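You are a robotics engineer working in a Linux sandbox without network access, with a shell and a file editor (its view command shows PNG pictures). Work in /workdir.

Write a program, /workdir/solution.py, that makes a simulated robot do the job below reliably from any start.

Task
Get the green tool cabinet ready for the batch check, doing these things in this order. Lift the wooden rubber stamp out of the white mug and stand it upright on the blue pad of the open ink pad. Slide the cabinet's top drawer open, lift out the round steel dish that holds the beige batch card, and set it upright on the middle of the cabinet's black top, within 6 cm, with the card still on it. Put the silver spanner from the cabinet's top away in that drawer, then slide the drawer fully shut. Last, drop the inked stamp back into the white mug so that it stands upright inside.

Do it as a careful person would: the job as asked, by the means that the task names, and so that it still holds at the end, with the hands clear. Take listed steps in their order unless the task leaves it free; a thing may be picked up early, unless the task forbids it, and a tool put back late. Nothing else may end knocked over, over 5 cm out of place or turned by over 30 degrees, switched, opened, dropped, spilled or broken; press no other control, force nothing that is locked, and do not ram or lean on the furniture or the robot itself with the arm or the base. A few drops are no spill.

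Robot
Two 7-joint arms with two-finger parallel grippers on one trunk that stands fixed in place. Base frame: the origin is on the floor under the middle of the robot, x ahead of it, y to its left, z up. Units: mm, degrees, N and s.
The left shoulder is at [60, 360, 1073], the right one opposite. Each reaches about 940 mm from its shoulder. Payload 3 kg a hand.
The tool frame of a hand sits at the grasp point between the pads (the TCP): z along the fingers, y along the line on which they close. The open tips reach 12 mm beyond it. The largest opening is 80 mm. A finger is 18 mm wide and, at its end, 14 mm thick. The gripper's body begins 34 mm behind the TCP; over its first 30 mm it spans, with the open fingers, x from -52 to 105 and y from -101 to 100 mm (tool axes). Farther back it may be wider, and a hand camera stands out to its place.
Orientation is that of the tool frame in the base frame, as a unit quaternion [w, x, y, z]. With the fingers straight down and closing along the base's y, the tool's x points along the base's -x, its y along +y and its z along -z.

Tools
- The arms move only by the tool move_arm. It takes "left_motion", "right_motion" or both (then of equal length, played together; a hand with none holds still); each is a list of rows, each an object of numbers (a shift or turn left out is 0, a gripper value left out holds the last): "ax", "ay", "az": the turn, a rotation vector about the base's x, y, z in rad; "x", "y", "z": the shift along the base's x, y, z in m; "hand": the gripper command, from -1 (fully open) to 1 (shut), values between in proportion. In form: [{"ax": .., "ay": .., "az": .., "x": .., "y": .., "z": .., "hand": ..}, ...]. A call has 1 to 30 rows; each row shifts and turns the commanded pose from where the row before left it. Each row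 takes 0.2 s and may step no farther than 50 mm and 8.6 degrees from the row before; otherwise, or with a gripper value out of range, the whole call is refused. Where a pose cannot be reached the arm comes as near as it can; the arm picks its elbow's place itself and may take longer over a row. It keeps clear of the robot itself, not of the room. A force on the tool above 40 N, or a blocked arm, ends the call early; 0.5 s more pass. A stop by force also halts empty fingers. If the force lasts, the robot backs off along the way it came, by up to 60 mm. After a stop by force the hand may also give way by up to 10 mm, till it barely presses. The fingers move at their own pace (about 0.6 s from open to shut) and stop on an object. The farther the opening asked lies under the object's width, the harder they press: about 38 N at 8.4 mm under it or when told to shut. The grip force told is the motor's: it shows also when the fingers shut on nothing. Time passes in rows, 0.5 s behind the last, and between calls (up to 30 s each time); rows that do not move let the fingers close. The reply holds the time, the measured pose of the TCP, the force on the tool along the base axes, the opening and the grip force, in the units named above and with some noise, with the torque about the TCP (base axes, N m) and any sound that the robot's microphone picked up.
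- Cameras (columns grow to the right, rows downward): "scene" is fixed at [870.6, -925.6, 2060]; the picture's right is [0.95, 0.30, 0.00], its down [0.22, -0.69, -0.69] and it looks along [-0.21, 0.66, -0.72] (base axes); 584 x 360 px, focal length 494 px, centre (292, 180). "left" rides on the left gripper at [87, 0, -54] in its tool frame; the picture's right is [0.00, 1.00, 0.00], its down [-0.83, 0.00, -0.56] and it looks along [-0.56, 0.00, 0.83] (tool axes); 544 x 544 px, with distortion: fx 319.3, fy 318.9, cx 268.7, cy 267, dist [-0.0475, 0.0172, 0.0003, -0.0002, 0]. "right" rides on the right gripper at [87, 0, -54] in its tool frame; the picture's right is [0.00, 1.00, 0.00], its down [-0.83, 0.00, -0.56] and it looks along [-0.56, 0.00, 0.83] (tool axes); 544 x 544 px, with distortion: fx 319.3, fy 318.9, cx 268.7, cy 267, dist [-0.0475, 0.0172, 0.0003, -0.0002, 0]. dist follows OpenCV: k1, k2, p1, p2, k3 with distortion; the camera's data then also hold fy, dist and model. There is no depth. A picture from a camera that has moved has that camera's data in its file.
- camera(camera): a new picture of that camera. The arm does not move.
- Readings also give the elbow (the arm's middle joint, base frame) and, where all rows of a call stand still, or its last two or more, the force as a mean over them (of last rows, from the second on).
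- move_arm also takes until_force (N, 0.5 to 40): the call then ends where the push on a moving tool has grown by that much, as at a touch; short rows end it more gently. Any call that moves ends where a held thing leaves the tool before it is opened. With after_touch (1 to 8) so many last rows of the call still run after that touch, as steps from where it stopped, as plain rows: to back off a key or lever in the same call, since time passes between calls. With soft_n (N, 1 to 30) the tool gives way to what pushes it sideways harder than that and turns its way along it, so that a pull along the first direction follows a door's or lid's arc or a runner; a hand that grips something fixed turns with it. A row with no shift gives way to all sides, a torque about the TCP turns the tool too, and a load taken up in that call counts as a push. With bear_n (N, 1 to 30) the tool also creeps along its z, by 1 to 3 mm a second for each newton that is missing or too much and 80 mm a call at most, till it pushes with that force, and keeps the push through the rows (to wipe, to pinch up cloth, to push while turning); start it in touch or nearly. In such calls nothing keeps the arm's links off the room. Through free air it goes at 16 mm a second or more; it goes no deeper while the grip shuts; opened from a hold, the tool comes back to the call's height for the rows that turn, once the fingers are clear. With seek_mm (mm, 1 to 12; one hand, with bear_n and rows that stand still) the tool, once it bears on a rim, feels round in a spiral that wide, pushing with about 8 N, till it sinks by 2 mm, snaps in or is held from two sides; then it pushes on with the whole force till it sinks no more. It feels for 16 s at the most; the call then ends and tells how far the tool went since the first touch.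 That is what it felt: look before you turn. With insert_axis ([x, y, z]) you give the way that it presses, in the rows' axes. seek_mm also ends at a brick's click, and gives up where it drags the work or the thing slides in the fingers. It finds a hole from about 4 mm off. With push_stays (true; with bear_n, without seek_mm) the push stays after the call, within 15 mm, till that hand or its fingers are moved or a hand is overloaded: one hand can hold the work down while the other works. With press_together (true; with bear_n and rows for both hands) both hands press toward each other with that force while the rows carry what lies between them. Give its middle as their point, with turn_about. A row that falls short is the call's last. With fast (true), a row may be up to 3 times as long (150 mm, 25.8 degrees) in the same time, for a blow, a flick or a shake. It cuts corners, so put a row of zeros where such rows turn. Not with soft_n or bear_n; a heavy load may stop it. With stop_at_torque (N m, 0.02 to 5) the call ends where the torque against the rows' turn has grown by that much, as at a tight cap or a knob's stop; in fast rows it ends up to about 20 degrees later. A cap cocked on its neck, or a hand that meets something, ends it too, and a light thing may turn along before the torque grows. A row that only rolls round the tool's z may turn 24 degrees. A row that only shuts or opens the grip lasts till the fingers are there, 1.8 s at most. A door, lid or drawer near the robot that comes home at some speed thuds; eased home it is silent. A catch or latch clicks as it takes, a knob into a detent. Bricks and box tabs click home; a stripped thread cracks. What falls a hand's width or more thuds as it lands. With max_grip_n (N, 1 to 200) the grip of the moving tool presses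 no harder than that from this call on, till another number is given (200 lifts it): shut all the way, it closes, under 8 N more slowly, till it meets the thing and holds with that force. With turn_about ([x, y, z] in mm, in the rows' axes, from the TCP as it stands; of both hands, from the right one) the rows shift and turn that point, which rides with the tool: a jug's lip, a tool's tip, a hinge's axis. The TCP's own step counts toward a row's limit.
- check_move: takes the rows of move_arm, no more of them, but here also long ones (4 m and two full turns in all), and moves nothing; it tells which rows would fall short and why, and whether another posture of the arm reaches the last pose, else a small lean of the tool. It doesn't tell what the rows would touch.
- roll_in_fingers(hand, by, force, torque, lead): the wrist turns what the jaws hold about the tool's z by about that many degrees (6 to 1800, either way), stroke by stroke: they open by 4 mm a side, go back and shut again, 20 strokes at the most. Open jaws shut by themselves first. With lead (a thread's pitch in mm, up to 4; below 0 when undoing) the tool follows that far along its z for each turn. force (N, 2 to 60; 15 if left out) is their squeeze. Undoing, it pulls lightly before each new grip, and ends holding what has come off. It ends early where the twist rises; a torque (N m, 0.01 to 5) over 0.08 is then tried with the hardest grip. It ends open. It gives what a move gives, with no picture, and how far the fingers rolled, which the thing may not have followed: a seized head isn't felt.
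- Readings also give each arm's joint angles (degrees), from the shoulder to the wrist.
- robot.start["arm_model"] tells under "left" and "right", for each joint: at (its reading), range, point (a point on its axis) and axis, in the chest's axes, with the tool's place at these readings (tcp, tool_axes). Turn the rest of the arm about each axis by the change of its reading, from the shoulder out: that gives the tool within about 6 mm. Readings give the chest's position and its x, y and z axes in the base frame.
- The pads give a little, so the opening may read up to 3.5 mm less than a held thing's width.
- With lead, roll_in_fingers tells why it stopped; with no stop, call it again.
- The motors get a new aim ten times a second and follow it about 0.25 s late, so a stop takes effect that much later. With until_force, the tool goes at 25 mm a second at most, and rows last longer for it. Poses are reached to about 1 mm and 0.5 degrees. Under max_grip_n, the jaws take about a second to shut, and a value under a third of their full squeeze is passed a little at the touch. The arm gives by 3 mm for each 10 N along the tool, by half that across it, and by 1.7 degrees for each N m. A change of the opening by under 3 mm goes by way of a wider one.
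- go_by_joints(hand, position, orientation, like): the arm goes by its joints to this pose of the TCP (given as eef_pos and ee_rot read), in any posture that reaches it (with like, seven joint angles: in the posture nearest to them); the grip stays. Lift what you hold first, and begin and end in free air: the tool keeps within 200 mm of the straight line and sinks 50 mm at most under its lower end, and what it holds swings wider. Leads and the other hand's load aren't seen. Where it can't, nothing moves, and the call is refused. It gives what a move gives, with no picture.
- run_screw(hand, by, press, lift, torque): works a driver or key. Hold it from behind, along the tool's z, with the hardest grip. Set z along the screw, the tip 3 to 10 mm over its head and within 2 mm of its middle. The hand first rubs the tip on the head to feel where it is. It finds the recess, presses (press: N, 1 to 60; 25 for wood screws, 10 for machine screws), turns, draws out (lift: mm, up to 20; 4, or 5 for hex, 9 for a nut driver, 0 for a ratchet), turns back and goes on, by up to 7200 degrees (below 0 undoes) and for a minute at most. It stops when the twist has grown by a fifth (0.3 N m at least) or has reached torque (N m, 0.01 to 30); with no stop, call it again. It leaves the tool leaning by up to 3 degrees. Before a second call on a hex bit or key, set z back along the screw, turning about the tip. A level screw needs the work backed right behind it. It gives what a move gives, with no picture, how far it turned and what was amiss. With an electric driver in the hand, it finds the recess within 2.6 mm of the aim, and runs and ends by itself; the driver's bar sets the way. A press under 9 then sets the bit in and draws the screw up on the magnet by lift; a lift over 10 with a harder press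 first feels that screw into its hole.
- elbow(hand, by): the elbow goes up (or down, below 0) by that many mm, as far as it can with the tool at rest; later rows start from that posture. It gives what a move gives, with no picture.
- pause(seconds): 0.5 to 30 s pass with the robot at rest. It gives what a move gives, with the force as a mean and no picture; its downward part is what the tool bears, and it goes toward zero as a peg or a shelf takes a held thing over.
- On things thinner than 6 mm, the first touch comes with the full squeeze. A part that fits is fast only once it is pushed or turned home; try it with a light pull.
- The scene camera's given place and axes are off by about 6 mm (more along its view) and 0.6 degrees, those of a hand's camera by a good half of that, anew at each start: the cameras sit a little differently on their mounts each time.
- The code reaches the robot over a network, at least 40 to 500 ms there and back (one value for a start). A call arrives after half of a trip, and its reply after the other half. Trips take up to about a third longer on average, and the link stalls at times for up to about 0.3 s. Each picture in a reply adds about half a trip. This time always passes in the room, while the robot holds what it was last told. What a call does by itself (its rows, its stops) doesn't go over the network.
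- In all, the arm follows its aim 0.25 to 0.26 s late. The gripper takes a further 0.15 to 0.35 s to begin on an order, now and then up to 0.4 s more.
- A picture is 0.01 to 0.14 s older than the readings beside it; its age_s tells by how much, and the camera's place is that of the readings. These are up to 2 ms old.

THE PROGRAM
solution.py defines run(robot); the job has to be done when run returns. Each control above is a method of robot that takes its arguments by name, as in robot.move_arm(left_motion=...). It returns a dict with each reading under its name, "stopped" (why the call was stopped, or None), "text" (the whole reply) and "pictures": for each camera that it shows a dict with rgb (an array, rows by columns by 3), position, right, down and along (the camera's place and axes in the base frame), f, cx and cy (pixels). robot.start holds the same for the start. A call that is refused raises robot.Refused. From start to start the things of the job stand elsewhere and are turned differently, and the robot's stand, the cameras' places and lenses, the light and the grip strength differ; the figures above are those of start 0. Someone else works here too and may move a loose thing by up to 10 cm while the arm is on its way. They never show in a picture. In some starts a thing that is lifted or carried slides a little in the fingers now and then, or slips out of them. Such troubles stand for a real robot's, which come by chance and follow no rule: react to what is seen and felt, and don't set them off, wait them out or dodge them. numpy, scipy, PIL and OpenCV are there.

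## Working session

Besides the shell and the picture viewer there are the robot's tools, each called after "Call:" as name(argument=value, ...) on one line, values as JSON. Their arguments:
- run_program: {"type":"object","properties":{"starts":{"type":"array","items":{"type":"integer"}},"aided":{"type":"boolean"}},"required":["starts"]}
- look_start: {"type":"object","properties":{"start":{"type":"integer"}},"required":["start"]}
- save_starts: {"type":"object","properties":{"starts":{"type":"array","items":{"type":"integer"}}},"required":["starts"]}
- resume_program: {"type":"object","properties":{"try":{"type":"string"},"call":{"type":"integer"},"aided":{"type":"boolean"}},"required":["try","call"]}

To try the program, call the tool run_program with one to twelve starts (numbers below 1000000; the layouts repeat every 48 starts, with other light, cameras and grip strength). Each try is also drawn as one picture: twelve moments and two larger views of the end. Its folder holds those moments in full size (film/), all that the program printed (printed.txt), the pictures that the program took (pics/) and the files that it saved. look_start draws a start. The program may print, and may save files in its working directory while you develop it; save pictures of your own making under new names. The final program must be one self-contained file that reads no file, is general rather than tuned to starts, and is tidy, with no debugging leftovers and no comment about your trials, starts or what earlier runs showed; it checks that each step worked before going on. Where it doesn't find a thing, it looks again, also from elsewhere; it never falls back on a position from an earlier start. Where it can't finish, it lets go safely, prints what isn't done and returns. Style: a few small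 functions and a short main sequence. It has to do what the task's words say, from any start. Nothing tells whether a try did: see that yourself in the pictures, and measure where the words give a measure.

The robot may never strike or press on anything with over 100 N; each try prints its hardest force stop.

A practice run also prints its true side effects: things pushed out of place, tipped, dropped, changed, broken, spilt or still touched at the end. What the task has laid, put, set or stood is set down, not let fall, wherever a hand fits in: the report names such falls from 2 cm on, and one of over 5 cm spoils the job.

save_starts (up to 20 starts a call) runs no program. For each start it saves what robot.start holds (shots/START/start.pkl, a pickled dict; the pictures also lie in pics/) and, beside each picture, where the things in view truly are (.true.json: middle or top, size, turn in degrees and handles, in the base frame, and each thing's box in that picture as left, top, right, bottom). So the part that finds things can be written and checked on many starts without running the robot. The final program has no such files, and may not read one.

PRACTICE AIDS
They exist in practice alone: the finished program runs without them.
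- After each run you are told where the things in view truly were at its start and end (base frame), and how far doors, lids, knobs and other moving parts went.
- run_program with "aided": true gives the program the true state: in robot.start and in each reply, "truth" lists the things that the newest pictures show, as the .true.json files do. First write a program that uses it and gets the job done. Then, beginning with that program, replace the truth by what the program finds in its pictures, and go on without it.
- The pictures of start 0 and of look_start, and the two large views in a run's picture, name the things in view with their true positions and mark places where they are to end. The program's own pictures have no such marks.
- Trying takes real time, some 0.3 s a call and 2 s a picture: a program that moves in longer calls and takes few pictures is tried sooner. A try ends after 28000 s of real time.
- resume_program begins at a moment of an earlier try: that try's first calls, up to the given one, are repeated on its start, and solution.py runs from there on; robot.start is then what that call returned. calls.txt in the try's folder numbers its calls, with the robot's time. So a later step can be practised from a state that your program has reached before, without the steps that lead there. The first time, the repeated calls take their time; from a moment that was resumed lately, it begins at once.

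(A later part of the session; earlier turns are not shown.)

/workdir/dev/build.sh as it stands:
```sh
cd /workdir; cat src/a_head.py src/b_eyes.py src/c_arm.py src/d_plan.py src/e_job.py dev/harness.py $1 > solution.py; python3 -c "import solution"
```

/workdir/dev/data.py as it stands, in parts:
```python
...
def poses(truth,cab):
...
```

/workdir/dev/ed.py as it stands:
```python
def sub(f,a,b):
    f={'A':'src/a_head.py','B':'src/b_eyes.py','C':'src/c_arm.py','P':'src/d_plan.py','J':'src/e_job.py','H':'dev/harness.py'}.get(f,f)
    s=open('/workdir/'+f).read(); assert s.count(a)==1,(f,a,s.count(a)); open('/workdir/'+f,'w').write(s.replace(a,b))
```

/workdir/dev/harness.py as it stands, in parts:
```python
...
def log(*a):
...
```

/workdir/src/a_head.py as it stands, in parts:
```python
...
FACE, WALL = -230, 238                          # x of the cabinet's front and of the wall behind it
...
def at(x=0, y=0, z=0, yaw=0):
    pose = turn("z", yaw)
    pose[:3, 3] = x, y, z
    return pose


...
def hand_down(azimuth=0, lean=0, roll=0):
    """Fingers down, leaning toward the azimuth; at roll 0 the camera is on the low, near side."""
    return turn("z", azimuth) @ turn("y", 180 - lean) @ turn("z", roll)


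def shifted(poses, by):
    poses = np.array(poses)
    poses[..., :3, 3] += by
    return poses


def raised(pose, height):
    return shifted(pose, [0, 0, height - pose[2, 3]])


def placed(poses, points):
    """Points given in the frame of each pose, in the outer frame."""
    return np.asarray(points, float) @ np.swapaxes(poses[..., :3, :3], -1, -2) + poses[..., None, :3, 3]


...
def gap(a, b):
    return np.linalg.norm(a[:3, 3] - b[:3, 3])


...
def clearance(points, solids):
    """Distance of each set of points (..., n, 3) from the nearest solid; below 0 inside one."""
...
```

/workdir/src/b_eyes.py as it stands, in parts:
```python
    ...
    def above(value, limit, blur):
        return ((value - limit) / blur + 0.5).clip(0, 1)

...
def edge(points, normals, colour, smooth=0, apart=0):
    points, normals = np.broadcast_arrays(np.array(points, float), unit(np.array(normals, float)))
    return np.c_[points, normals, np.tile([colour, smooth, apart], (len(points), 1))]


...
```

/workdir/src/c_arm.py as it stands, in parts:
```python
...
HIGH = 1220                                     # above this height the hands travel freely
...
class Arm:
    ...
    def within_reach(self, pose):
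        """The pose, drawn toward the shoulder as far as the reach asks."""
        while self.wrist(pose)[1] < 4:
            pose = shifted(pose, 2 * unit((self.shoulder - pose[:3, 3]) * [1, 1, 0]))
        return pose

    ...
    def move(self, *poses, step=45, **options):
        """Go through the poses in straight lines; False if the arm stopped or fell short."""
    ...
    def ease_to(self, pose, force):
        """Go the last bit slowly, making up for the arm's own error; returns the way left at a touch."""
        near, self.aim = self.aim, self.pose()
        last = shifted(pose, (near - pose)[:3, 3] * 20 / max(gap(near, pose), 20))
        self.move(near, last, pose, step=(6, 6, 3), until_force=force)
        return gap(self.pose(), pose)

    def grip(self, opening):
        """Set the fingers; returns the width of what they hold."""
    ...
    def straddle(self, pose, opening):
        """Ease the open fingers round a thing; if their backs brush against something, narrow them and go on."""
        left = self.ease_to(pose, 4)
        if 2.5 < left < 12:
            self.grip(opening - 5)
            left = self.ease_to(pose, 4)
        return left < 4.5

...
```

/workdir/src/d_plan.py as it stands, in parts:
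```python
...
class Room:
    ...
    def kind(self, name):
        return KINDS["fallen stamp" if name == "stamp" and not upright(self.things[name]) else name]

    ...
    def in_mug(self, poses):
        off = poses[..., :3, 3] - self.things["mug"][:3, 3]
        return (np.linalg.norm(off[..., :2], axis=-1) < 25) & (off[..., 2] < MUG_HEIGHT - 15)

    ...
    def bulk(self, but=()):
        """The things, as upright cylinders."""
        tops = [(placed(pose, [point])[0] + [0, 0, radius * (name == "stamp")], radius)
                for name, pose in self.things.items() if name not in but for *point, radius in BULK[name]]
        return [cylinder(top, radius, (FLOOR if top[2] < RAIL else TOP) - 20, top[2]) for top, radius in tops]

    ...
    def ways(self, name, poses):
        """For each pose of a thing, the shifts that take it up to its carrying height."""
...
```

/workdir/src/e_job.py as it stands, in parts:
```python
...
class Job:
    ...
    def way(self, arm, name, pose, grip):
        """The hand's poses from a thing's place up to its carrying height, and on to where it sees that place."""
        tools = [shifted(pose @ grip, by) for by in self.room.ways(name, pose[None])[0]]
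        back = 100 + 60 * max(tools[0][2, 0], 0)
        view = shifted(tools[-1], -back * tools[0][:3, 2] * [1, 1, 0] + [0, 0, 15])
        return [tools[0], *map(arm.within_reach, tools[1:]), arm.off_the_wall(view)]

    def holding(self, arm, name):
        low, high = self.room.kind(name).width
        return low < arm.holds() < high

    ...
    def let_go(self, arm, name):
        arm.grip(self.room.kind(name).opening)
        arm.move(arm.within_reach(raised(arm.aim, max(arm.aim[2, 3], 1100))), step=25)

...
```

View /workdir/runs/019_start17/film.png

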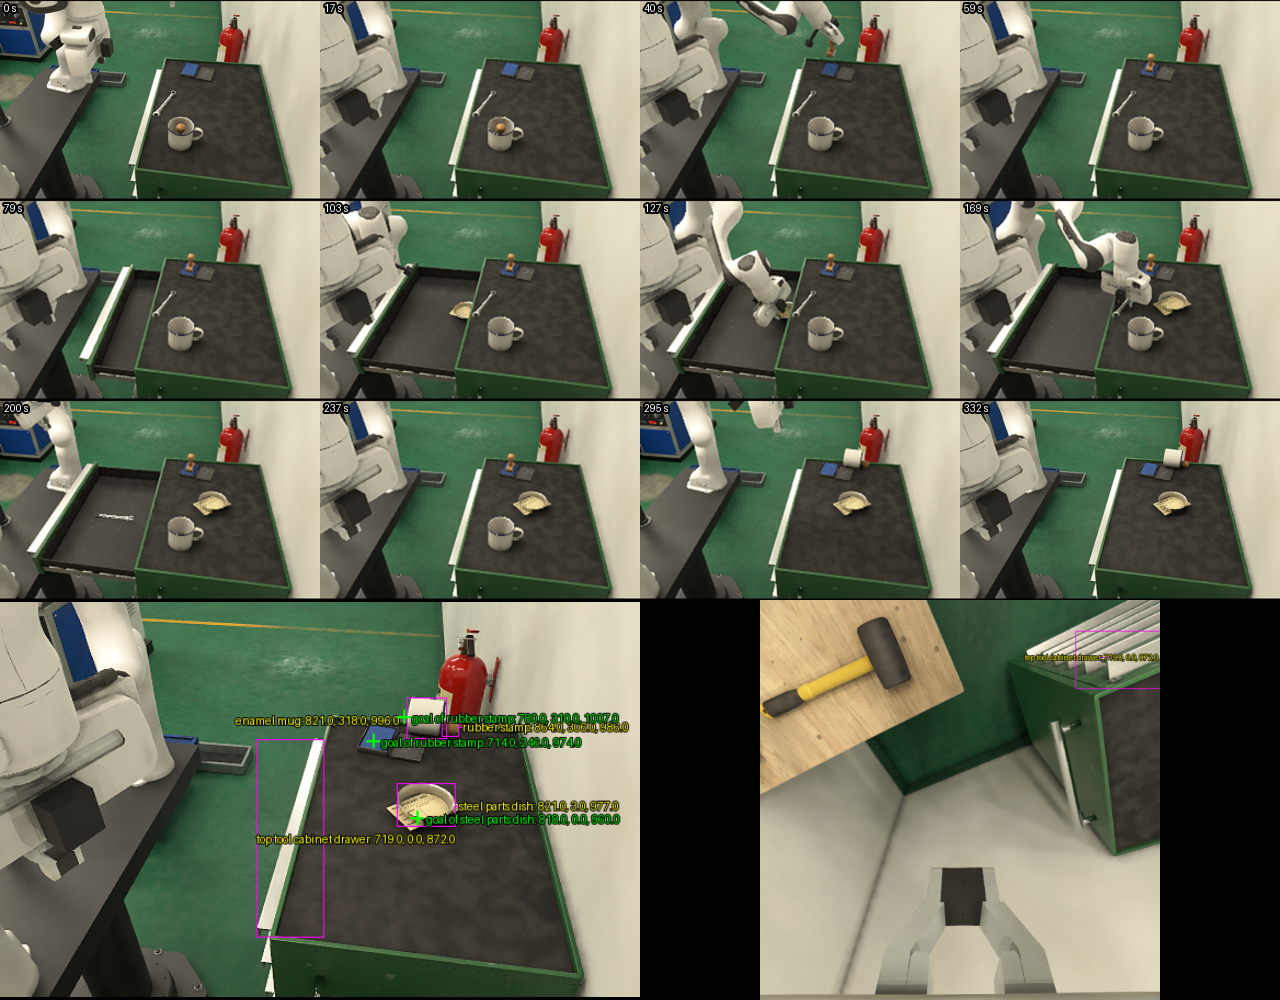

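```bash
cd /workdir && sed -n '/^#9[0-9] /,/^#12[5-9] /p' runs/019_start17/log.txt | sed -n '/^drawer/,$p' | cut -c1-260 | grep -v "see pad\|see dish" | head -52; echo ....;  tac runs/019_start27/log.txt | sed '/^drawer/q' | tac | cut -c1-200 | grep -v "see pad\|see dish" | head -50
```

```text
drawer 2.185386550375597
#98 227.3 R move 4  [-286.8   81.7 1218.3] F [0 0 0] w 0.2 q [  56    6   -9   94  -16   65 -129]
#99 231.8 R go_b 0  [-277.9  -13.3 1370.2] F [0 0 1] w 0.2 q [45  9 -8 64 -4 98 32]
#100 camera right
   see mug! 0.63 [-104 -202  960] y0 err [ 1.5 -4.5 -0. ]
   see stamp! 0.83 [-98 246 974] y73 err [ 3.5 -2.7 -0. ]
plan stamp 10.3 left True
#101 237.5 R go_b 0  [-325.1 -561.3 1350. ] F [0 0 0] w 0.2 q [-26  -9   0  87   0 102   0]
#102 238.7 L move 1  [-325.8  564.7 1350. ] F [0 0 0] w 37.5 q [-24  -9  -1  87   0 102   0]
#103 241.6 L go_b 0  [-110.  296. 1220.] F [-1  0  1] w 37.5 q [-12  12  10  86  30  77 -84]
#104 242.5 L move 2  [-109.8  296.7 1138.3] F [-1  0  1] w 37.5 q [-12  13  11  96  32  67 -90]
#105 camera left
   see stamp! 1.02 [-100  247  974] y81 err [ 1.8 -2.6 -0. ]
#106 246.5 L move 7  [ -98.2  246.5 1070.2] F [2 0 1] w 37.5 q [-10  16  16 104  32  50 -82]
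#107 248.9 L move 9 4 [-100.1  244.1 1043.5] F [0 0 0] w 37.5 q [-10  17  17 106  33  47 -84]
#108 250.1 L move 1  [-100.   244.2 1043.3] F [0 1 0] w 29.9 q [-10  17  17 106  33  47 -84]
#109 251.9 L move 6  [-100.9  243.4 1123.5] F [ 0  0 -1] w 29.9 q [-11  13  16 100  31  56 -79]
#110 camera left
   held stamp! 0.94 [-101  248 1053] y79 err [ 1.9 -0.4 -1.5]
#111 257.6 L move 13  [ -74.4  -95.3 1136.9] F [0 0 0] w 29.9 q [ 26  35  10  70   0  43 -10]
#112 camera left
   held stamp! 0.94 [ -76  -92 1066] y106 err [ 1.2  0.9 -2. ]
   see mug! 0.61 [-104 -198  960] y-4 err [ 1.8  0.1 -0. ]
#113 260.4 L move 4  [-103.7 -202.1 1121.8] F [ 1  0 -1] w 29.9 q [35 48  9 50 -4 50 -2]
      off [-2.2 -1.3 -3.1] lean 32
#114 camera left
   held stamp! 0.96 [-107 -199 1051] y104 err [ 0.9 -0.  -0.9]
   see mug 0.30 [-105 -198  960] y0 err [ 0.8  0.1 -0. ]
#115 263.3 L move 2  [-102.7 -202.4 1122.5] F [ 0  0 -1] w 29.9 q [36 49  9 49 -5 51 -2]
#116 268.5 L move 22 3 [-100.9 -201.5 1033.9] F [0 0 0] w 29.9 q [35 50  8 60 -5 39 -1] stopped in row 20 (left hand): touch
early -0.7316020217708061
#117 269.9 L move 1  [-100.9 -201.4 1034.1] F [-1  1  0] w 37.1 q [35 50  8 60 -5 39 -1]
#118 271.1 L move 3  [-102.1 -201.2 1099. ] F [ 1  1 -4] w 37.5 q [36 49  9 53 -5 48 -1]
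#119 272.0 L move 2  [-139.9 -162.4 1136.3] F [ 0 -1 -1] w 37.4 q [32 32 10 75 -3 41 -2]
      off [-1.4  1.1 -3.3] lean 32
#120 camera left
   see stamp! 0.00
#121 274.1 L move 2  [-140.1 -162.9 1217.9] F [ 0  0 -2] w 37.6 q [33 33 10 62 -3 54 -2]
#122 276.5 L go_b 0  [-326.2  565.1 1351.1] F [ 0 -1  1] w 37.9 q [-25  -9   0  87   0 102   0] heard: thud
#123 278.6 R go_b 0  [-334.5 -197.6 1370.4] F [-1  0  0] w 0.2 q [ 21 -18   1  95  -3  94  21]
#124 camera right
   see stamp! 0.00
#125 281.6 R go_b 0  [-325.6 -561.5 1349.5] F [0 0 1] w 0.2 q [-25  -9   0  87   0 102   0]
....
drawer 0.303182057825893
#127 287.8 L move 4  [-284.1   37.1 1221.8] F [ 1 -1  0] w 0.0 q [  55    4   -9   97  -16   65 -129]
#128 291.7 L go_b 0  [-319.   663.2 1349.8] F [0 0 0] w 0.0 q [-21  -9  -3  87   0 101   0]
#129 294.5 R go_b 0  [-259.9    0.8 1369.5] F [0 0 0] w 26.2 q [18  3 12 72 -5 98 29]
#130 camera right
   see mug! 0.70 [ -67 -139  960] y0 err [2.8 0.9 0. ]
   see stamp! 0.89 [ 40 269 974] y18 err [0.2 2.5 0. ]
plan stamp -3.5 left True
plan relay stamp 24.8 left
#131 303.9 R go_b 0  [-327.3 -463.2 1350.9] F [-1  1  0] w 26.2 q [-26  -9   1  87   0 102   0]
#132 305.4 L move 1  [-319.3  663.3 1349.6] F [0 1 1] w 38.1 q [-21  -9  -3  88   0 101   0]
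#133 308.5 L go_b 0  [   3.2  257.4 1220.9] F [0 0 0] w 38.1 q [ 26  38 -14  50  -5  74  36]
#134 310.5 L move 2  [   5.1  258.5 1138.4] F [ 0 -1  0] w 38.1 q [ 27  34 -14  68  -7  60  38]
#135 camera left
   see stamp! 1.06 [ 42 267 974] y12 err [ 2.2 -0.1  0. ]
#136 313.9 L move 6  [  43.4  266.4 1067.6] F [0 1 1] w 38.1 q [ 23  43 -12  63  -4  53  30]
#137 316.5 L move 9 4 [  45.1  267.7 1043.8] F [-1  0  0] w 38.1 q [ 22  44 -11  66  -4  50  30]
#138 317.9 L move 1  [  45.1  267.4 1043.8] F [0 0 0] w 29.9 q [ 22  44 -11  66  -4  50  30]
#139 320.0 L move 6  [  44.7  268.3 1123.7] F [0 0 0] w 0.0 q [ 22  43 -11  55  -3  61  28]
#140 321.5 L move 1  [  44.7  268.1 1123.8] F [-1  0  0] w 37.9 q [ 22  43 -11  55  -3  61  28] heard: thud, thud
#141 322.5 L move 1  [  44.7  268.1 1123.8] F [1 0 0] w 37.9 q [ 22  43 -11  55  -3  61  28]
#142 324.0 L move 3  [  25.5  272.1 1218.1] F [0 0 0] w 37.9 q [ 21  43 -11  41  -3  75  26]
#143 325.9 L go_b 0  [-193.   270.4 1369.4] F [0 0 0] w 37.9 q [25  9 -6 65 -2 97 18]
#144 camera left
   see stamp! 0.00
#145 329.8 L go_b 0  [-318.9  663.1 1349.5] F [0 0 0] w 37.9 q [-25  -9   0  87   0 102   0]
#146 332.9 R go_b 0  [-323.4  146.4 1369.7] F [ 0  0 -1] w 26.2 q [20  0 26 80 -9 82 27]
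#147 camera right
   see stamp! 0.00
#148 336.8 R go_b 0  [-327.3 -463.6 1350.3] F [1 0 0] w 26.2 q [-23  -9  -2  87   0 102   0]
#149 339.5 L go_b 0  [-240.2  166.3 1370. ] F [-1 -1 -1] w 37.9 q [ 37   9  -4  66 -12  97  52]
#150 camera left
   see stamp! 0.00
#151 343.8 L go_b 0  [-319.4  663.1 1349.6] F [ 0 -1  0] w 37.9 q [-25  -9   0  87   0 102   0]
#152 346.5 R go_b 0  [-230.  -201.2 1370.8] F [0 1 0] w 26.2 q [ 6 -4  1 80 -1 95  6]
#153 camera right
   see mug 0.65 [ -69 -139  960] y0 err [1.4 1.  0. ]
   see stamp! 0.00
#154 350.6 R go_b 0  [-326.4 -462.6 1350.2] F [-1  0  0] w 26.2 q [-25  -9   0  87   0 102   0]
#155 353.9 L go_b 0  [-386.8   -3.2 1370. ] F [0 0 1] w 37.9 q [ 46  -1   8  82 -10  79  28]
#156 camera left
   see mug 0.63 [ -67 -143  960] y0 err [ 3.  -3.6  0. ]
   see stamp! 0.00
#157 358.4 L go_b 0  [-319.2  663.3 1350.1] F [0 0 0] w 37.9 q [-23  -9  -2  87   0 102   0]
#158 360.7 R go_b 0  [-179.  -378.2 1370.9] F [0 1 0] w 26.2 q [-19  13   5  57   8 104 -57]
#159 camera right
   see mug 0.55 [ -71 -138  960] y1 err [-1.   1.7  0. ]
   see stamp! 0.00
#160 364.1 R go_b 0  [-326.9 -462.3 1349.9] F [ 1  1 -1] w 26.2 q [-23  -9  -2  87   0 102   0]
#161 366.7 L go_b 0  [-230.5  199.6 1369.9] F [0 0 0] w 37.9 q [30  9 -2 64 -4 99 27]
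```

```bash
cd /workdir && cat > /tmp/t.py <<'E'
import sys; sys.path.insert(0,'/workdir'); import solution as S, numpy as np
s=np.linspace(-11,34,46); th=np.interp(s,[-11,6,26,34],[14.5,14.5,26,26])
for lean in range(0,57,8):
  out=[]
  for off in (0,min(lean/5,6),min(lean/4,8)):
    g=S.at(z=66)@S.hand_down(0,lean)@S.at(-off,0,-6.5)
    for o in (38,34.5,30):
        p=np.array([[x,o/2+t,-a] for x in (-9,0,9) for a,t in zip(s,th)]); q=S.placed(g,p)
        out.append(np.maximum(39-np.hypot(q[:,0],q[:,1]),q[:,2]-80).min())
  print(lean,np.round(out,1))
E
python3 /tmp/t.py; grep -h -B1 -A3 "^early" runs/01[789]*/log.txt | grep -A4 "1[0][23][0-9]\.[0-9]*\] F.*w \(29\|30\).*touch" | grep -c early
```

```text
0 [2.5 3.5 4.8 2.5 3.5 4.8 2.5 3.5 4.8]
8 [1.5 2.6 4.1 1.9 3.  4.3 2.  3.1 4.3]
16 [0.3 1.3 2.7 1.2 2.2 3.7 1.4 2.4 4. ]
24 [-0.8  0.2  1.1  1.   2.   3.   1.3  2.3  3.5]
32 [-2.2 -1.4 -0.5  0.1  1.   2.4  1.2  2.   2.9]
40 [-4.1 -3.3 -2.2 -1.  -0.2  0.8 -0.1  0.8  1.8]
48 [-5.6 -5.  -4.3 -2.5 -1.8 -0.9 -1.5 -0.7  0.3]
56 [-7.8 -7.2 -6.6 -4.3 -3.7 -2.8 -2.9 -2.2 -1.7]
55
```

```bash
cd /workdir && python3 - <<'E'
import sys; sys.path.insert(0,'dev')
from ed import sub
sub('P','''        """For each pose of a thing, the shifts that take it up to its carrying height."""''',
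'''        """For each pose of a thing, the shifts that take it out from under the top or out of the mug and up to
        its carrying height; the stamp rises away from a near edge."""''')
sub('P','''        ways[:, 2, 2] += 62 * (self.in_mug(poses) & (name == "stamp"))
''','''        if name == "stamp":
            ways[:, 2, 2] += 62 * self.in_mug(poses)
            inward = poses[:, :3, 3].clip([-110, -200, 0], [WALL, 200, HIGH]) - poses[:, :3, 3]
            room = clearance(poses[:, None, :3, 3] + inward[:, None] * [[0.5], [1]], self.bulk(["stamp", "pad"]))
            ways[:, 3] = inward * (room[:, None] > 60)
''')
sub('P','''np.where(inside, 26 - 0.45 * lean, 2 * (70 - lean))''','''np.where(inside, np.minimum(26 - 0.45 * lean, 49 - lean), 2 * (70 - lean))''')
sub('C','''    def ease_to(self, pose, force):
        """Go the last bit slowly, making up for the arm's own error; returns the way left at a touch."""
        near, self.aim = self.aim, self.pose()
        last = shifted(pose, (near - pose)[:3, 3] * 20 / max(gap(near, pose), 20))
        self.move(near, last, pose, step=(6, 6, 3), until_force=force)
''','''    def ease_to(self, pose, force, *via):
        """Go the last bit slowly, making up for the arm's own error; returns the way left at a touch."""
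        way, self.aim = [self.aim, *via], self.pose()
        way.append(shifted(pose, (way[-1] - pose)[:3, 3] * 20 / max(gap(way[-1], pose), 20)))
        self.move(*way, pose, step=[6] * len(way) + [3], until_force=force)
''')
sub('J','''        view = shifted(tools[-1], -back * tools[0][:3, 2] * [1, 1, 0] + [0, 0, 15])''','''        view = raised(shifted(tools[2], -back * tools[0][:3, 2]), tools[3][2, 3] + 15)''')
sub('J','''            if arm.move(*way[:0:-1], step=25) and arm.straddle(way[0], kind.opening) and arm.grip(0) and self.holding(arm, name):
''','''            if (arm.move(raised(way[2], way[3][2, 3]), way[2], way[1], step=25) and arm.straddle(way[0], kind.opening)
                    and arm.grip(0) and self.holding(arm, name)):
''')
sub('J','''        *way, above, view = way
        if arm.move(above, raised(above, min(above[2, 3], way[0][2, 3] + 110)), step=25):
            early = arm.ease_to(shifted(way[0], [0, 0, -12]), 3) - 12
            log("early", early)
            if early < self.room.kind(name).sag and self.holding(arm, name):
                pose = arm.pose() @ np.linalg.inv(grip)
                self.let_go(arm, name)
''','''        goal, _, near, above, view = way
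        if arm.move(above, raised(above, min(above[2, 3], goal[2, 3] + 110)), step=25):
            early = arm.ease_to(shifted(goal, [0, 0, -12]), 3, near) - 12
            log("early", early)
            if early < self.room.kind(name).sag and self.holding(arm, name):
                pose = arm.pose() @ np.linalg.inv(grip)
                if self.room.in_mug(pose):
                    arm.move(shifted(arm.aim, [0, 0, 6]))       # lower down, opening fingers would jam in the mug
                self.let_go(arm, name)
''')
sub('J','''        if self.holding(arm, name):
            arm.move(above, step=20)
''','''        if self.holding(arm, name):
            arm.move(raised(arm.aim, above[2, 3]), above, step=20)
''')
sub('J','''        arm.grip(self.room.kind(name).opening)
        arm.move(arm.within_reach(raised''','''        arm.grip(self.room.kind(name).opening - 2)
        arm.move(arm.within_reach(raised''')
E
sh dev/build.sh; python3 dev/offl.py | awk '{print $1,$2,$3,$6,$7,$8,$9}' | paste - - - | head -20
```

```text
0 widest 365 take 8 pad 22	1 widest 365 take 22 pad 22	2 widest 365 take 22 pad 22
3 widest 365 take 22 pad 22	4 widest 365 take 22 pad 22	5 widest 365 take 22 pad 22
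6 widest 365 take 22 pad 22	7 widest 365 take 12 pad 22	8 widest 365 take 22 pad 22
9 widest 365 take 16 pad 22	10 widest 216 take 22 pad 22	11 widest 365 take 22 pad 11
12 widest 365 take 22 pad 22	13 widest 365 take 16 pad 22	14 widest 365 take 22 pad 22
15 widest 365 take 22 pad 22	16 widest 365 take 22 pad 22	17 widest 365 take 22 pad 22
18 widest 365 take 22 pad 22	19 widest 365 take 22 pad 22	20 widest 365 take 8 pad 22
21 widest 365 take 22 pad 22	22 widest 365 take 22 pad 22	23 widest 174 take 22 pad 22
24 widest 365 take 12 pad 22	25 widest 365 take 22 pad 22	26 widest 365 take 22 pad 22
27 widest 365 take 22 pad 22	28 widest 365 take 22 pad 22	29 widest 174 take 22 pad 22
30 widest 216 take 22 pad 22	31 widest 365 take 22 pad 22	32 widest 365 take 22 pad 22
33 widest 365 take 22 pad 22	34 widest 365 take 22 pad 22	35 widest 365 take 22 pad 22
36 widest 365 take 22 pad 22	37 widest 365 take 22 pad 22	38 widest 365 take 22 pad 22
39 widest 365 take 22 pad 22	40 widest 365 take 1 pad 22	41 widest 174 take 22 pad 22
42 widest 365 take 22 pad 22	43 widest 365 take 22 pad 22	44 widest 365 take 22 pad 22
45 widest 365 take 22 pad 22	46 widest 365 take 22 pad 22	47 widest 217 take 22 pad 22
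```

```bash
cd /workdir && python3 - <<'E'
import sys; sys.path.insert(0,'dev')
from ed import sub
sub('P','''np.minimum(26 - 0.45 * lean, 49 - lean)''','''30 - 0.56 * lean''')
E
sh dev/build.sh
```

```text
(no output)
```

Call:
run_program(starts=[17,27,28,31,32,33,34,35,36,38,39,40], aided=true)

```text
start 17: the program ran to its end; ended at 344 s after 160 calls; force stops 0; side effects: none; picture: runs/020_start17/film.png
truly, at the start (base frame, mm): rubber stamp middle [714.0, -200.0, 1003.0], turned 0.0 degrees; ink pad top [718.0, 246.0, 974.0], turned -101.0 degrees; top tool cabinet drawer middle [719.0, 0.0, 872.0], slid to 0.0 (shut 0.0, open 375.0); tool cabinet top top [818.0, 0.0, 960.0], turned -90.0 degrees; spanner middle [637.0, -9.0, 964.0], turned -109.0 degrees; enamel mug middle [729.0, -200.0, 1000.0], turned 0.0 degrees; ink pad middle [754.0, 239.0, 968.0], turned -101.0 degrees
truly, at the end (base frame, mm): rubber stamp middle [716.0, -200.0, 1003.0], turned 105.0 degrees; ink pad top [718.0, 246.0, 974.0], turned -101.0 degrees; top tool cabinet drawer middle [719.0, 0.0, 872.0], slid to -0.0 (shut 0.0, open 375.0); steel parts dish middle [818.0, -1.0, 977.0], turned 38.0 degrees; tool cabinet top top [818.0, 0.0, 960.0], turned -90.0 degrees; enamel mug middle [731.0, -200.0, 1000.0], turned 0.0 degrees
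truly, parts that move: top tool cabinet drawer slides from 0 (shut) to 375 (open) mm: 0 at the start, 0 to 362.1 on the way, -0 at the end; second tool cabinet drawer slides from 0 (shut) to 375 (open) mm: 0 at the start, 0 to 0 on the way, 0 at the end; third tool cabinet drawer slides from 0 (shut) to 375 (open) mm: 0 at the start, 0 to 0 on the way, 0 at the end; fourth tool cabinet drawer slides from 0 (shut) to 375 (open) mm: 0 at the start, 0 to 0 on the way, 0 at the end

start 27: the program ran to its end; ended at 360 s after 159 calls; force stops 0; side effects: none; picture: runs/020_start27/film.png
truly, at the start (base frame, mm): rubber stamp middle [750.0, -238.0, 1003.0], turned 0.0 degrees; ink pad top [858.0, 170.0, 974.0], turned -168.0 degrees; top tool cabinet drawer middle [719.0, -100.0, 872.0], slid to 0.0 (shut 0.0, open 375.0); tool cabinet top top [818.0, -100.0, 960.0], turned -90.0 degrees; spanner middle [668.0, -183.0, 964.0], turned -85.0 degrees; enamel mug middle [765.0, -238.0, 1000.0], turned 0.0 degrees
truly, at the end (base frame, mm): rubber stamp middle [751.0, -236.0, 1003.0], turned 0.0 degrees; ink pad top [858.0, 170.0, 974.0], turned -167.0 degrees; top tool cabinet drawer middle [719.0, -100.0, 872.0], slid to -0.0 (shut 0.0, open 375.0); steel parts dish middle [815.0, -100.0, 977.0], turned 84.0 degrees; tool cabinet top top [818.0, -100.0, 960.0], turned -90.0 degrees; enamel mug middle [765.0, -237.0, 1000.0], turned 0.0 degrees
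truly, parts that move: top tool cabinet drawer slides from 0 (shut) to 375 (open) mm: 0 at the start, 0 to 364.6 on the way, -0 at the end; second tool cabinet drawer slides from 0 (shut) to 375 (open) mm: 0 at the start, 0 to 0 on the way, 0 at the end; third tool cabinet drawer slides from 0 (shut) to 375 (open) mm: 0 at the start, 0 to 0 on the way, 0 at the end

start 28: the program ran to its end; ended at 318 s after 131 calls; force stops 0; side effects: none; picture: runs/020_start28/film.png
truly, at the start (base frame, mm): rubber stamp middle [750.0, -227.0, 1003.0], turned 0.0 degrees; ink pad top [775.0, 157.0, 974.0], turned -13.0 degrees; top tool cabinet drawer middle [719.0, -50.0, 872.0], slid to 0.0 (shut 0.0, open 375.0); tool cabinet top top [818.0, -50.0, 960.0], turned -90.0 degrees; spanner middle [671.0, -43.0, 964.0], turned -117.0 degrees; enamel mug middle [765.0, -227.0, 1000.0], turned 0.0 degrees
truly, at the end (base frame, mm): rubber stamp middle [749.0, -229.0, 1003.0], turned -74.0 degrees; ink pad top [775.0, 157.0, 974.0], turned -13.0 degrees; top tool cabinet drawer middle [719.0, -50.0, 872.0], slid to -0.0 (shut 0.0, open 375.0); steel parts dish middle [817.0, -42.0, 977.0], turned 79.0 degrees; tool cabinet top top [818.0, -50.0, 960.0], turned -90.0 degrees; spanner middle [781.0, -47.0, 856.0], turned 1.0 degrees; enamel mug middle [765.0, -227.0, 1000.0], turned 0.0 degrees
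truly, parts that move: top tool cabinet drawer slides from 0 (shut) to 375 (open) mm: 0 at the start, 0 to 364.1 on the way, -0 at the end; second tool cabinet drawer slides from 0 (shut) to 375 (open) mm: 0 at the start, 0 to 0 on the way, 0 at the end; third tool cabinet drawer slides from 0 (shut) to 375 (open) mm: 0 at the start, 0 to 0 on the way, 0 at the end; fourth tool cabinet drawer slides from 0 (shut) to 375 (open) mm: 0 at the start, 0 to 0 on the way, 0 at the end

start 31: the program ran to its end; ended at 443 s after 206 calls; force stops 0; side effects: none; picture: runs/020_start31/film.png
truly, at the start (base frame, mm): rubber stamp middle [750.0, -184.0, 1003.0], turned 0.0 degrees; ink pad top [870.0, 233.0, 974.0], turned -177.0 degrees; top tool cabinet drawer middle [719.0, -50.0, 872.0], slid to 0.0 (shut 0.0, open 375.0); tool cabinet top top [818.0, -50.0, 960.0], turned -90.0 degrees; spanner middle [818.0, 70.0, 964.0], turned -166.0 degrees; enamel mug middle [765.0, -184.0, 1000.0], turned 0.0 degrees
truly, at the end (base frame, mm): rubber stamp middle [749.0, -184.0, 1003.0], turned -4.0 degrees; ink pad top [870.0, 233.0, 974.0], turned -177.0 degrees; top tool cabinet drawer middle [719.0, -50.0, 872.0], slid to -0.0 (shut 0.0, open 375.0); steel parts dish middle [815.0, -51.0, 977.0], turned -88.0 degrees; tool cabinet top top [818.0, -50.0, 960.0], turned -90.0 degrees; enamel mug middle [763.0, -187.0, 1000.0], turned -5.0 degrees
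truly, parts that move: top tool cabinet drawer slides from 0 (shut) to 375 (open) mm: 0 at the start, 0 to 367.9 on the way, -0 at the end; second tool cabinet drawer slides from 0 (shut) to 375 (open) mm: 0 at the start, 0 to 0 on the way, 0 at the end; third tool cabinet drawer slides from 0 (shut) to 375 (open) mm: 0 at the start, 0 to 0 on the way, 0 at the end; fourth tool cabinet drawer slides from 0 (shut) to 375 (open) mm: 0 at the start, 0 to 0 on the way, 0 at the end

start 32: the program ran to its end; ended at 250 s after 121 calls; force stops 0; side effects: none; picture: runs/020_start32/film.png
truly, at the start (base frame, mm): rubber stamp middle [702.0, -150.0, 1003.0], turned 0.0 degrees; ink pad top [851.0, 250.0, 974.0], turned 98.0 degrees; top tool cabinet drawer middle [719.0, 50.0, 872.0], slid to 0.0 (shut 0.0, open 375.0); tool cabinet top top [818.0, 50.0, 960.0], turned -90.0 degrees; spanner middle [644.0, 76.0, 964.0], turned 82.0 degrees; enamel mug middle [717.0, -150.0, 1000.0], turned 0.0 degrees
truly, at the end (base frame, mm): rubber stamp middle [706.0, -151.0, 1003.0], turned 106.0 degrees; ink pad top [851.0, 250.0, 974.0], turned 98.0 degrees; top tool cabinet drawer middle [719.0, 50.0, 872.0], slid to -0.0 (shut 0.0, open 375.0); steel parts dish middle [819.0, 52.0, 977.0], turned 102.0 degrees; tool cabinet top top [818.0, 50.0, 960.0], turned -90.0 degrees; enamel mug middle [720.0, -149.0, 1000.0], turned 2.0 degrees; rubber mallet middle [370.0, -728.0, 929.0], turned 85.0 degrees
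truly, parts that move: top tool cabinet drawer slides from 0 (shut) to 375 (open) mm: 0 at the start, 0 to 360.3 on the way, -0 at the end; second tool cabinet drawer slides from 0 (shut) to 375 (open) mm: 0 at the start, 0 to 0 on the way, 0 at the end; third tool cabinet drawer slides from 0 (shut) to 375 (open) mm: 0 at the start, 0 to 0 on the way, 0 at the end; fourth tool cabinet drawer slides from 0 (shut) to 375 (open) mm: 0 at the start, 0 to 0 on the way, 0 at the end

start 33: the program ran to its end; ended at 328 s after 159 calls; force stops 0; side effects: none; picture: runs/020_start33/film.png
truly, at the start (base frame, mm): rubber stamp middle [695.0, -250.0, 1003.0], turned 0.0 degrees; ink pad top [859.0, 173.0, 974.0], turned 118.0 degrees; top tool cabinet drawer middle [719.0, -50.0, 872.0], slid to 0.0 (shut 0.0, open 375.0); tool cabinet top top [818.0, -50.0, 960.0], turned -90.0 degrees; spanner middle [667.0, 97.0, 964.0], turned -79.0 degrees; enamel mug middle [710.0, -250.0, 1000.0], turned 0.0 degrees; ink pad middle [827.0, 156.0, 968.0], turned 118.0 degrees
truly, at the end (base frame, mm): rubber stamp middle [698.0, -249.0, 1003.0], turned -2.0 degrees; ink pad top [859.0, 173.0, 974.0], turned 118.0 degrees; top tool cabinet drawer middle [719.0, -50.0, 872.0], slid to -0.0 (shut 0.0, open 375.0); steel parts dish middle [817.0, -49.0, 977.0], turned -175.0 degrees; tool cabinet top top [818.0, -50.0, 960.0], turned -90.0 degrees; enamel mug middle [710.0, -250.0, 1000.0], turned 0.0 degrees
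truly, parts that move: top tool cabinet drawer slides from 0 (shut) to 375 (open) mm: 0 at the start, 0 to 365.6 on the way, -0 at the end; second tool cabinet drawer slides from 0 (shut) to 375 (open) mm: 0 at the start, 0 to 0 on the way, 0 at the end; third tool cabinet drawer slides from 0 (shut) to 375 (open) mm: 0 at the start, 0 to 0 on the way, 0 at the end; fourth tool cabinet drawer slides from 0 (shut) to 375 (open) mm: 0 at the start, 0 to 0 on the way, 0 at the end

start 34: the program ran to its end; ended at 256 s after 122 calls; force stops 0; side effects: none; picture: runs/020_start34/film.png
truly, at the start (base frame, mm): rubber stamp middle [750.0, -223.0, 1003.0], turned 0.0 degrees; ink pad top [686.0, 131.0, 974.0], turned -103.0 degrees; top tool cabinet drawer middle [719.0, -50.0, 872.0], slid to 0.0 (shut 0.0, open 375.0); tool cabinet top top [818.0, -50.0, 960.0], turned -90.0 degrees; spanner middle [631.0, -119.0, 964.0], turned -104.0 degrees; enamel mug middle [765.0, -223.0, 1000.0], turned 0.0 degrees; ink pad middle [721.0, 123.0, 968.0], turned -103.0 degrees
truly, at the end (base frame, mm): rubber stamp middle [754.0, -223.0, 1003.0], turned 1.0 degrees; ink pad top [685.0, 130.0, 974.0], turned -103.0 degrees; top tool cabinet drawer middle [719.0, -50.0, 872.0], slid to -0.0 (shut 0.0, open 375.0); steel parts dish middle [817.0, -45.0, 977.0], turned 60.0 degrees; tool cabinet top top [818.0, -50.0, 960.0], turned -90.0 degrees; spanner middle [780.0, -49.0, 856.0], turned 1.0 degrees; enamel mug middle [765.0, -224.0, 1000.0], turned 0.0 degrees
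truly, parts that move: top tool cabinet drawer slides from 0 (shut) to 375 (open) mm: 0 at the start, 0 to 361.5 on the way, -0 at the end; second tool cabinet drawer slides from 0 (shut) to 375 (open) mm: 0 at the start, 0 to 0 on the way, 0 at the end; third tool cabinet drawer slides from 0 (shut) to 375 (open) mm: 0 at the start, 0 to 0 on the way, 0 at the end; fourth tool cabinet drawer slides from 0 (shut) to 375 (open) mm: 0 at the start, 0 to 0 on the way, 0 at the end

start 35: the program ran to its end; ended at 353 s after 162 calls; force stops 0; side effects: none; picture: runs/020_start35/film.png
truly, at the start (base frame, mm): rubber stamp middle [750.0, -228.0, 1003.0], turned 0.0 degrees; ink pad top [840.0, 217.0, 974.0], turned 89.0 degrees; top tool cabinet drawer middle [719.0, 0.0, 872.0], slid to 0.0 (shut 0.0, open 375.0); tool cabinet top top [818.0, 0.0, 960.0], turned -90.0 degrees; spanner middle [642.0, -40.0, 964.0], turned -63.0 degrees; enamel mug middle [765.0, -228.0, 1000.0], turned 0.0 degrees; ink pad middle [804.0, 217.0, 968.0], turned 89.0 degrees
truly, at the end (base frame, mm): rubber stamp middle [748.0, -230.0, 1003.0], turned -1.0 degrees; ink pad top [840.0, 217.0, 974.0], turned 89.0 degrees; top tool cabinet drawer middle [719.0, 0.0, 872.0], slid to -0.0 (shut 0.0, open 375.0); steel parts dish middle [817.0, 2.0, 977.0], turned 160.0 degrees; tool cabinet top top [818.0, 0.0, 960.0], turned -90.0 degrees; enamel mug middle [765.0, -228.0, 1000.0], turned 0.0 degrees
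truly, parts that move: top tool cabinet drawer slides from 0 (shut) to 375 (open) mm: 0 at the start, 0 to 368.5 on the way, -0 at the end; second tool cabinet drawer slides from 0 (shut) to 375 (open) mm: 0 at the start, 0 to 0 on the way, 0 at the end; third tool cabinet drawer slides from 0 (shut) to 375 (open) mm: 0 at the start, 0 to 0 on the way, 0 at the end; fourth tool cabinet drawer slides from 0 (shut) to 375 (open) mm: 0 at the start, 0 to 0 on the way, 0 at the end

start 36: the program ran to its end; ended at 281 s after 134 calls; force stops 0; side effects: none; picture: runs/020_start36/film.png
truly, at the start (base frame, mm): rubber stamp middle [800.0, -221.0, 1003.0], turned 0.0 degrees; ink pad top [837.0, 35.0, 974.0], turned -44.0 degrees; top tool cabinet drawer middle [769.0, -100.0, 872.0], slid to 0.0 (shut 0.0, open 375.0); tool cabinet top top [868.0, -100.0, 960.0], turned -90.0 degrees; spanner middle [694.0, -119.0, 964.0], turned 96.0 degrees; enamel mug middle [815.0, -221.0, 1000.0], turned 0.0 degrees
truly, at the end (base frame, mm): rubber stamp middle [801.0, -227.0, 1003.0], turned -180.0 degrees; ink pad top [838.0, 35.0, 974.0], turned -44.0 degrees; top tool cabinet drawer middle [769.0, -100.0, 872.0], slid to -0.0 (shut 0.0, open 375.0); steel parts dish middle [868.0, -99.0, 977.0], turned 41.0 degrees; tool cabinet top top [868.0, -100.0, 960.0], turned -90.0 degrees; spanner middle [828.0, -99.0, 856.0], turned 1.0 degrees; enamel mug middle [814.0, -227.0, 1000.0], turned 5.0 degrees
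truly, parts that move: top tool cabinet drawer slides from 0 (shut) to 375 (open) mm: 0 at the start, 0 to 363.1 on the way, -0 at the end; second tool cabinet drawer slides from 0 (shut) to 375 (open) mm: 0 at the start, 0 to 0 on the way, 0 at the end; third tool cabinet drawer slides from 0 (shut) to 375 (open) mm: 0 at the start, 0 to 0 on the way, 0 at the end; fourth tool cabinet drawer slides from 0 (shut) to 375 (open) mm: 0 at the start, 0 to 0 on the way, 0 at the end

start 38: the program ran to its end; ended at 363 s after 160 calls; force stops 0; side effects: none; picture: runs/020_start38/film.png
truly, at the start (base frame, mm): rubber stamp middle [750.0, -204.0, 1003.0], turned 0.0 degrees; ink pad top [785.0, 169.0, 974.0], turned -132.0 degrees; top tool cabinet drawer middle [719.0, -50.0, 872.0], slid to 0.0 (shut 0.0, open 375.0); tool cabinet top top [818.0, -50.0, 960.0], turned -90.0 degrees; spanner middle [627.0, -8.0, 964.0], turned -100.0 degrees; enamel mug middle [765.0, -204.0, 1000.0], turned 0.0 degrees
truly, at the end (base frame, mm): rubber stamp middle [752.0, -203.0, 1003.0], turned 0.0 degrees; ink pad top [786.0, 170.0, 974.0], turned -133.0 degrees; top tool cabinet drawer middle [719.0, -50.0, 872.0], slid to -0.0 (shut 0.0, open 375.0); steel parts dish middle [820.0, -49.0, 977.0], turned -143.0 degrees; tool cabinet top top [818.0, -50.0, 960.0], turned -90.0 degrees; enamel mug middle [765.0, -204.0, 1000.0], turned 0.0 degrees
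truly, parts that move: top tool cabinet drawer slides from 0 (shut) to 375 (open) mm: 0 at the start, 0 to 359.4 on the way, -0 at the end; second tool cabinet drawer slides from 0 (shut) to 375 (open) mm: 0 at the start, 0 to 0 on the way, 0 at the end; third tool cabinet drawer slides from 0 (shut) to 375 (open) mm: 0 at the start, 0 to 0 on the way, 0 at the end; fourth tool cabinet drawer slides from 0 (shut) to 375 (open) mm: 0 at the start, 0 to 0 on the way, 0 at the end

start 39: the program ran to its end; ended at 258 s after 119 calls; force stops 0; side effects: none; picture: runs/020_start39/film.png
truly, at the start (base frame, mm): rubber stamp middle [800.0, -250.0, 1003.0], turned 0.0 degrees; ink pad top [740.0, 94.0, 974.0], turned 21.0 degrees; top tool cabinet drawer middle [769.0, -100.0, 872.0], slid to 0.0 (shut 0.0, open 375.0); tool cabinet top top [868.0, -100.0, 960.0], turned -90.0 degrees; spanner middle [753.0, -77.0, 964.0], turned -73.0 degrees; enamel mug middle [815.0, -250.0, 1000.0], turned 0.0 degrees; ink pad middle [727.0, 128.0, 968.0], turned 21.0 degrees
truly, at the end (base frame, mm): rubber stamp middle [802.0, -248.0, 1003.0], turned -5.0 degrees; ink pad top [740.0, 94.0, 974.0], turned 21.0 degrees; top tool cabinet drawer middle [769.0, -100.0, 872.0], slid to -0.0 (shut 0.0, open 375.0); steel parts dish middle [870.0, -104.0, 977.0], turned 38.0 degrees; tool cabinet top top [868.0, -100.0, 960.0], turned -90.0 degrees; spanner middle [833.0, -102.0, 856.0], turned 1.0 degrees; enamel mug middle [815.0, -250.0, 1000.0], turned 0.0 degrees
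truly, parts that move: top tool cabinet drawer slides from 0 (shut) to 375 (open) mm: 0 at the start, 0 to 364.5 on the way, -0 at the end; second tool cabinet drawer slides from 0 (shut) to 375 (open) mm: 0 at the start, 0 to 0 on the way, 0 at the end; third tool cabinet drawer slides from 0 (shut) to 375 (open) mm: 0 at the start, 0 to 0 on the way, 0 at the end; fourth tool cabinet drawer slides from 0 (shut) to 375 (open) mm: 0 at the start, 0 to 0 on the way, 0 at the end

start 40: the program ran to its end; ended at 376 s after 163 calls; force stops 1, the hardest at 40 N; side effects: none; picture: runs/020_start40/film.png
truly, at the start (base frame, mm): rubber stamp middle [955.0, -177.0, 1003.0], turned 45.0 degrees; ink pad top [876.0, 142.0, 974.0], turned 49.0 degrees; top tool cabinet drawer middle [756.0, -92.0, 872.0], slid to 0.0 (shut 0.0, open 375.0); tool cabinet top top [826.0, -23.0, 960.0], turned -45.0 degrees; spanner middle [600.0, 16.0, 964.0], turned 21.0 degrees; enamel mug middle [965.0, -166.0, 1000.0], turned 45.0 degrees
truly, at the end (base frame, mm): rubber stamp middle [951.0, -173.0, 1003.0], turned -29.0 degrees; ink pad top [876.0, 142.0, 974.0], turned 49.0 degrees; top tool cabinet drawer middle [756.0, -92.0, 872.0], slid to -0.0 (shut 0.0, open 375.0); steel parts dish middle [825.0, -24.0, 977.0], turned 42.0 degrees; tool cabinet top top [826.0, -23.0, 960.0], turned -45.0 degrees; enamel mug middle [963.0, -164.0, 1000.0], turned 44.0 degrees
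truly, parts that move: top tool cabinet drawer slides from 0 (shut) to 375 (open) mm: 0 at the start, 0 to 369.1 on the way, -0 at the end; second tool cabinet drawer slides from 0 (shut) to 375 (open) mm: 0 at the start, 0 to 0 on the way, 0 at the end; third tool cabinet drawer slides from 0 (shut) to 375 (open) mm: 0 at the start, 0 to 0 on the way, 0 at the end; fourth tool cabinet drawer slides from 0 (shut) to 375 (open) mm: 0 at the start, 0 to 0 on the way, 0 at the end
```

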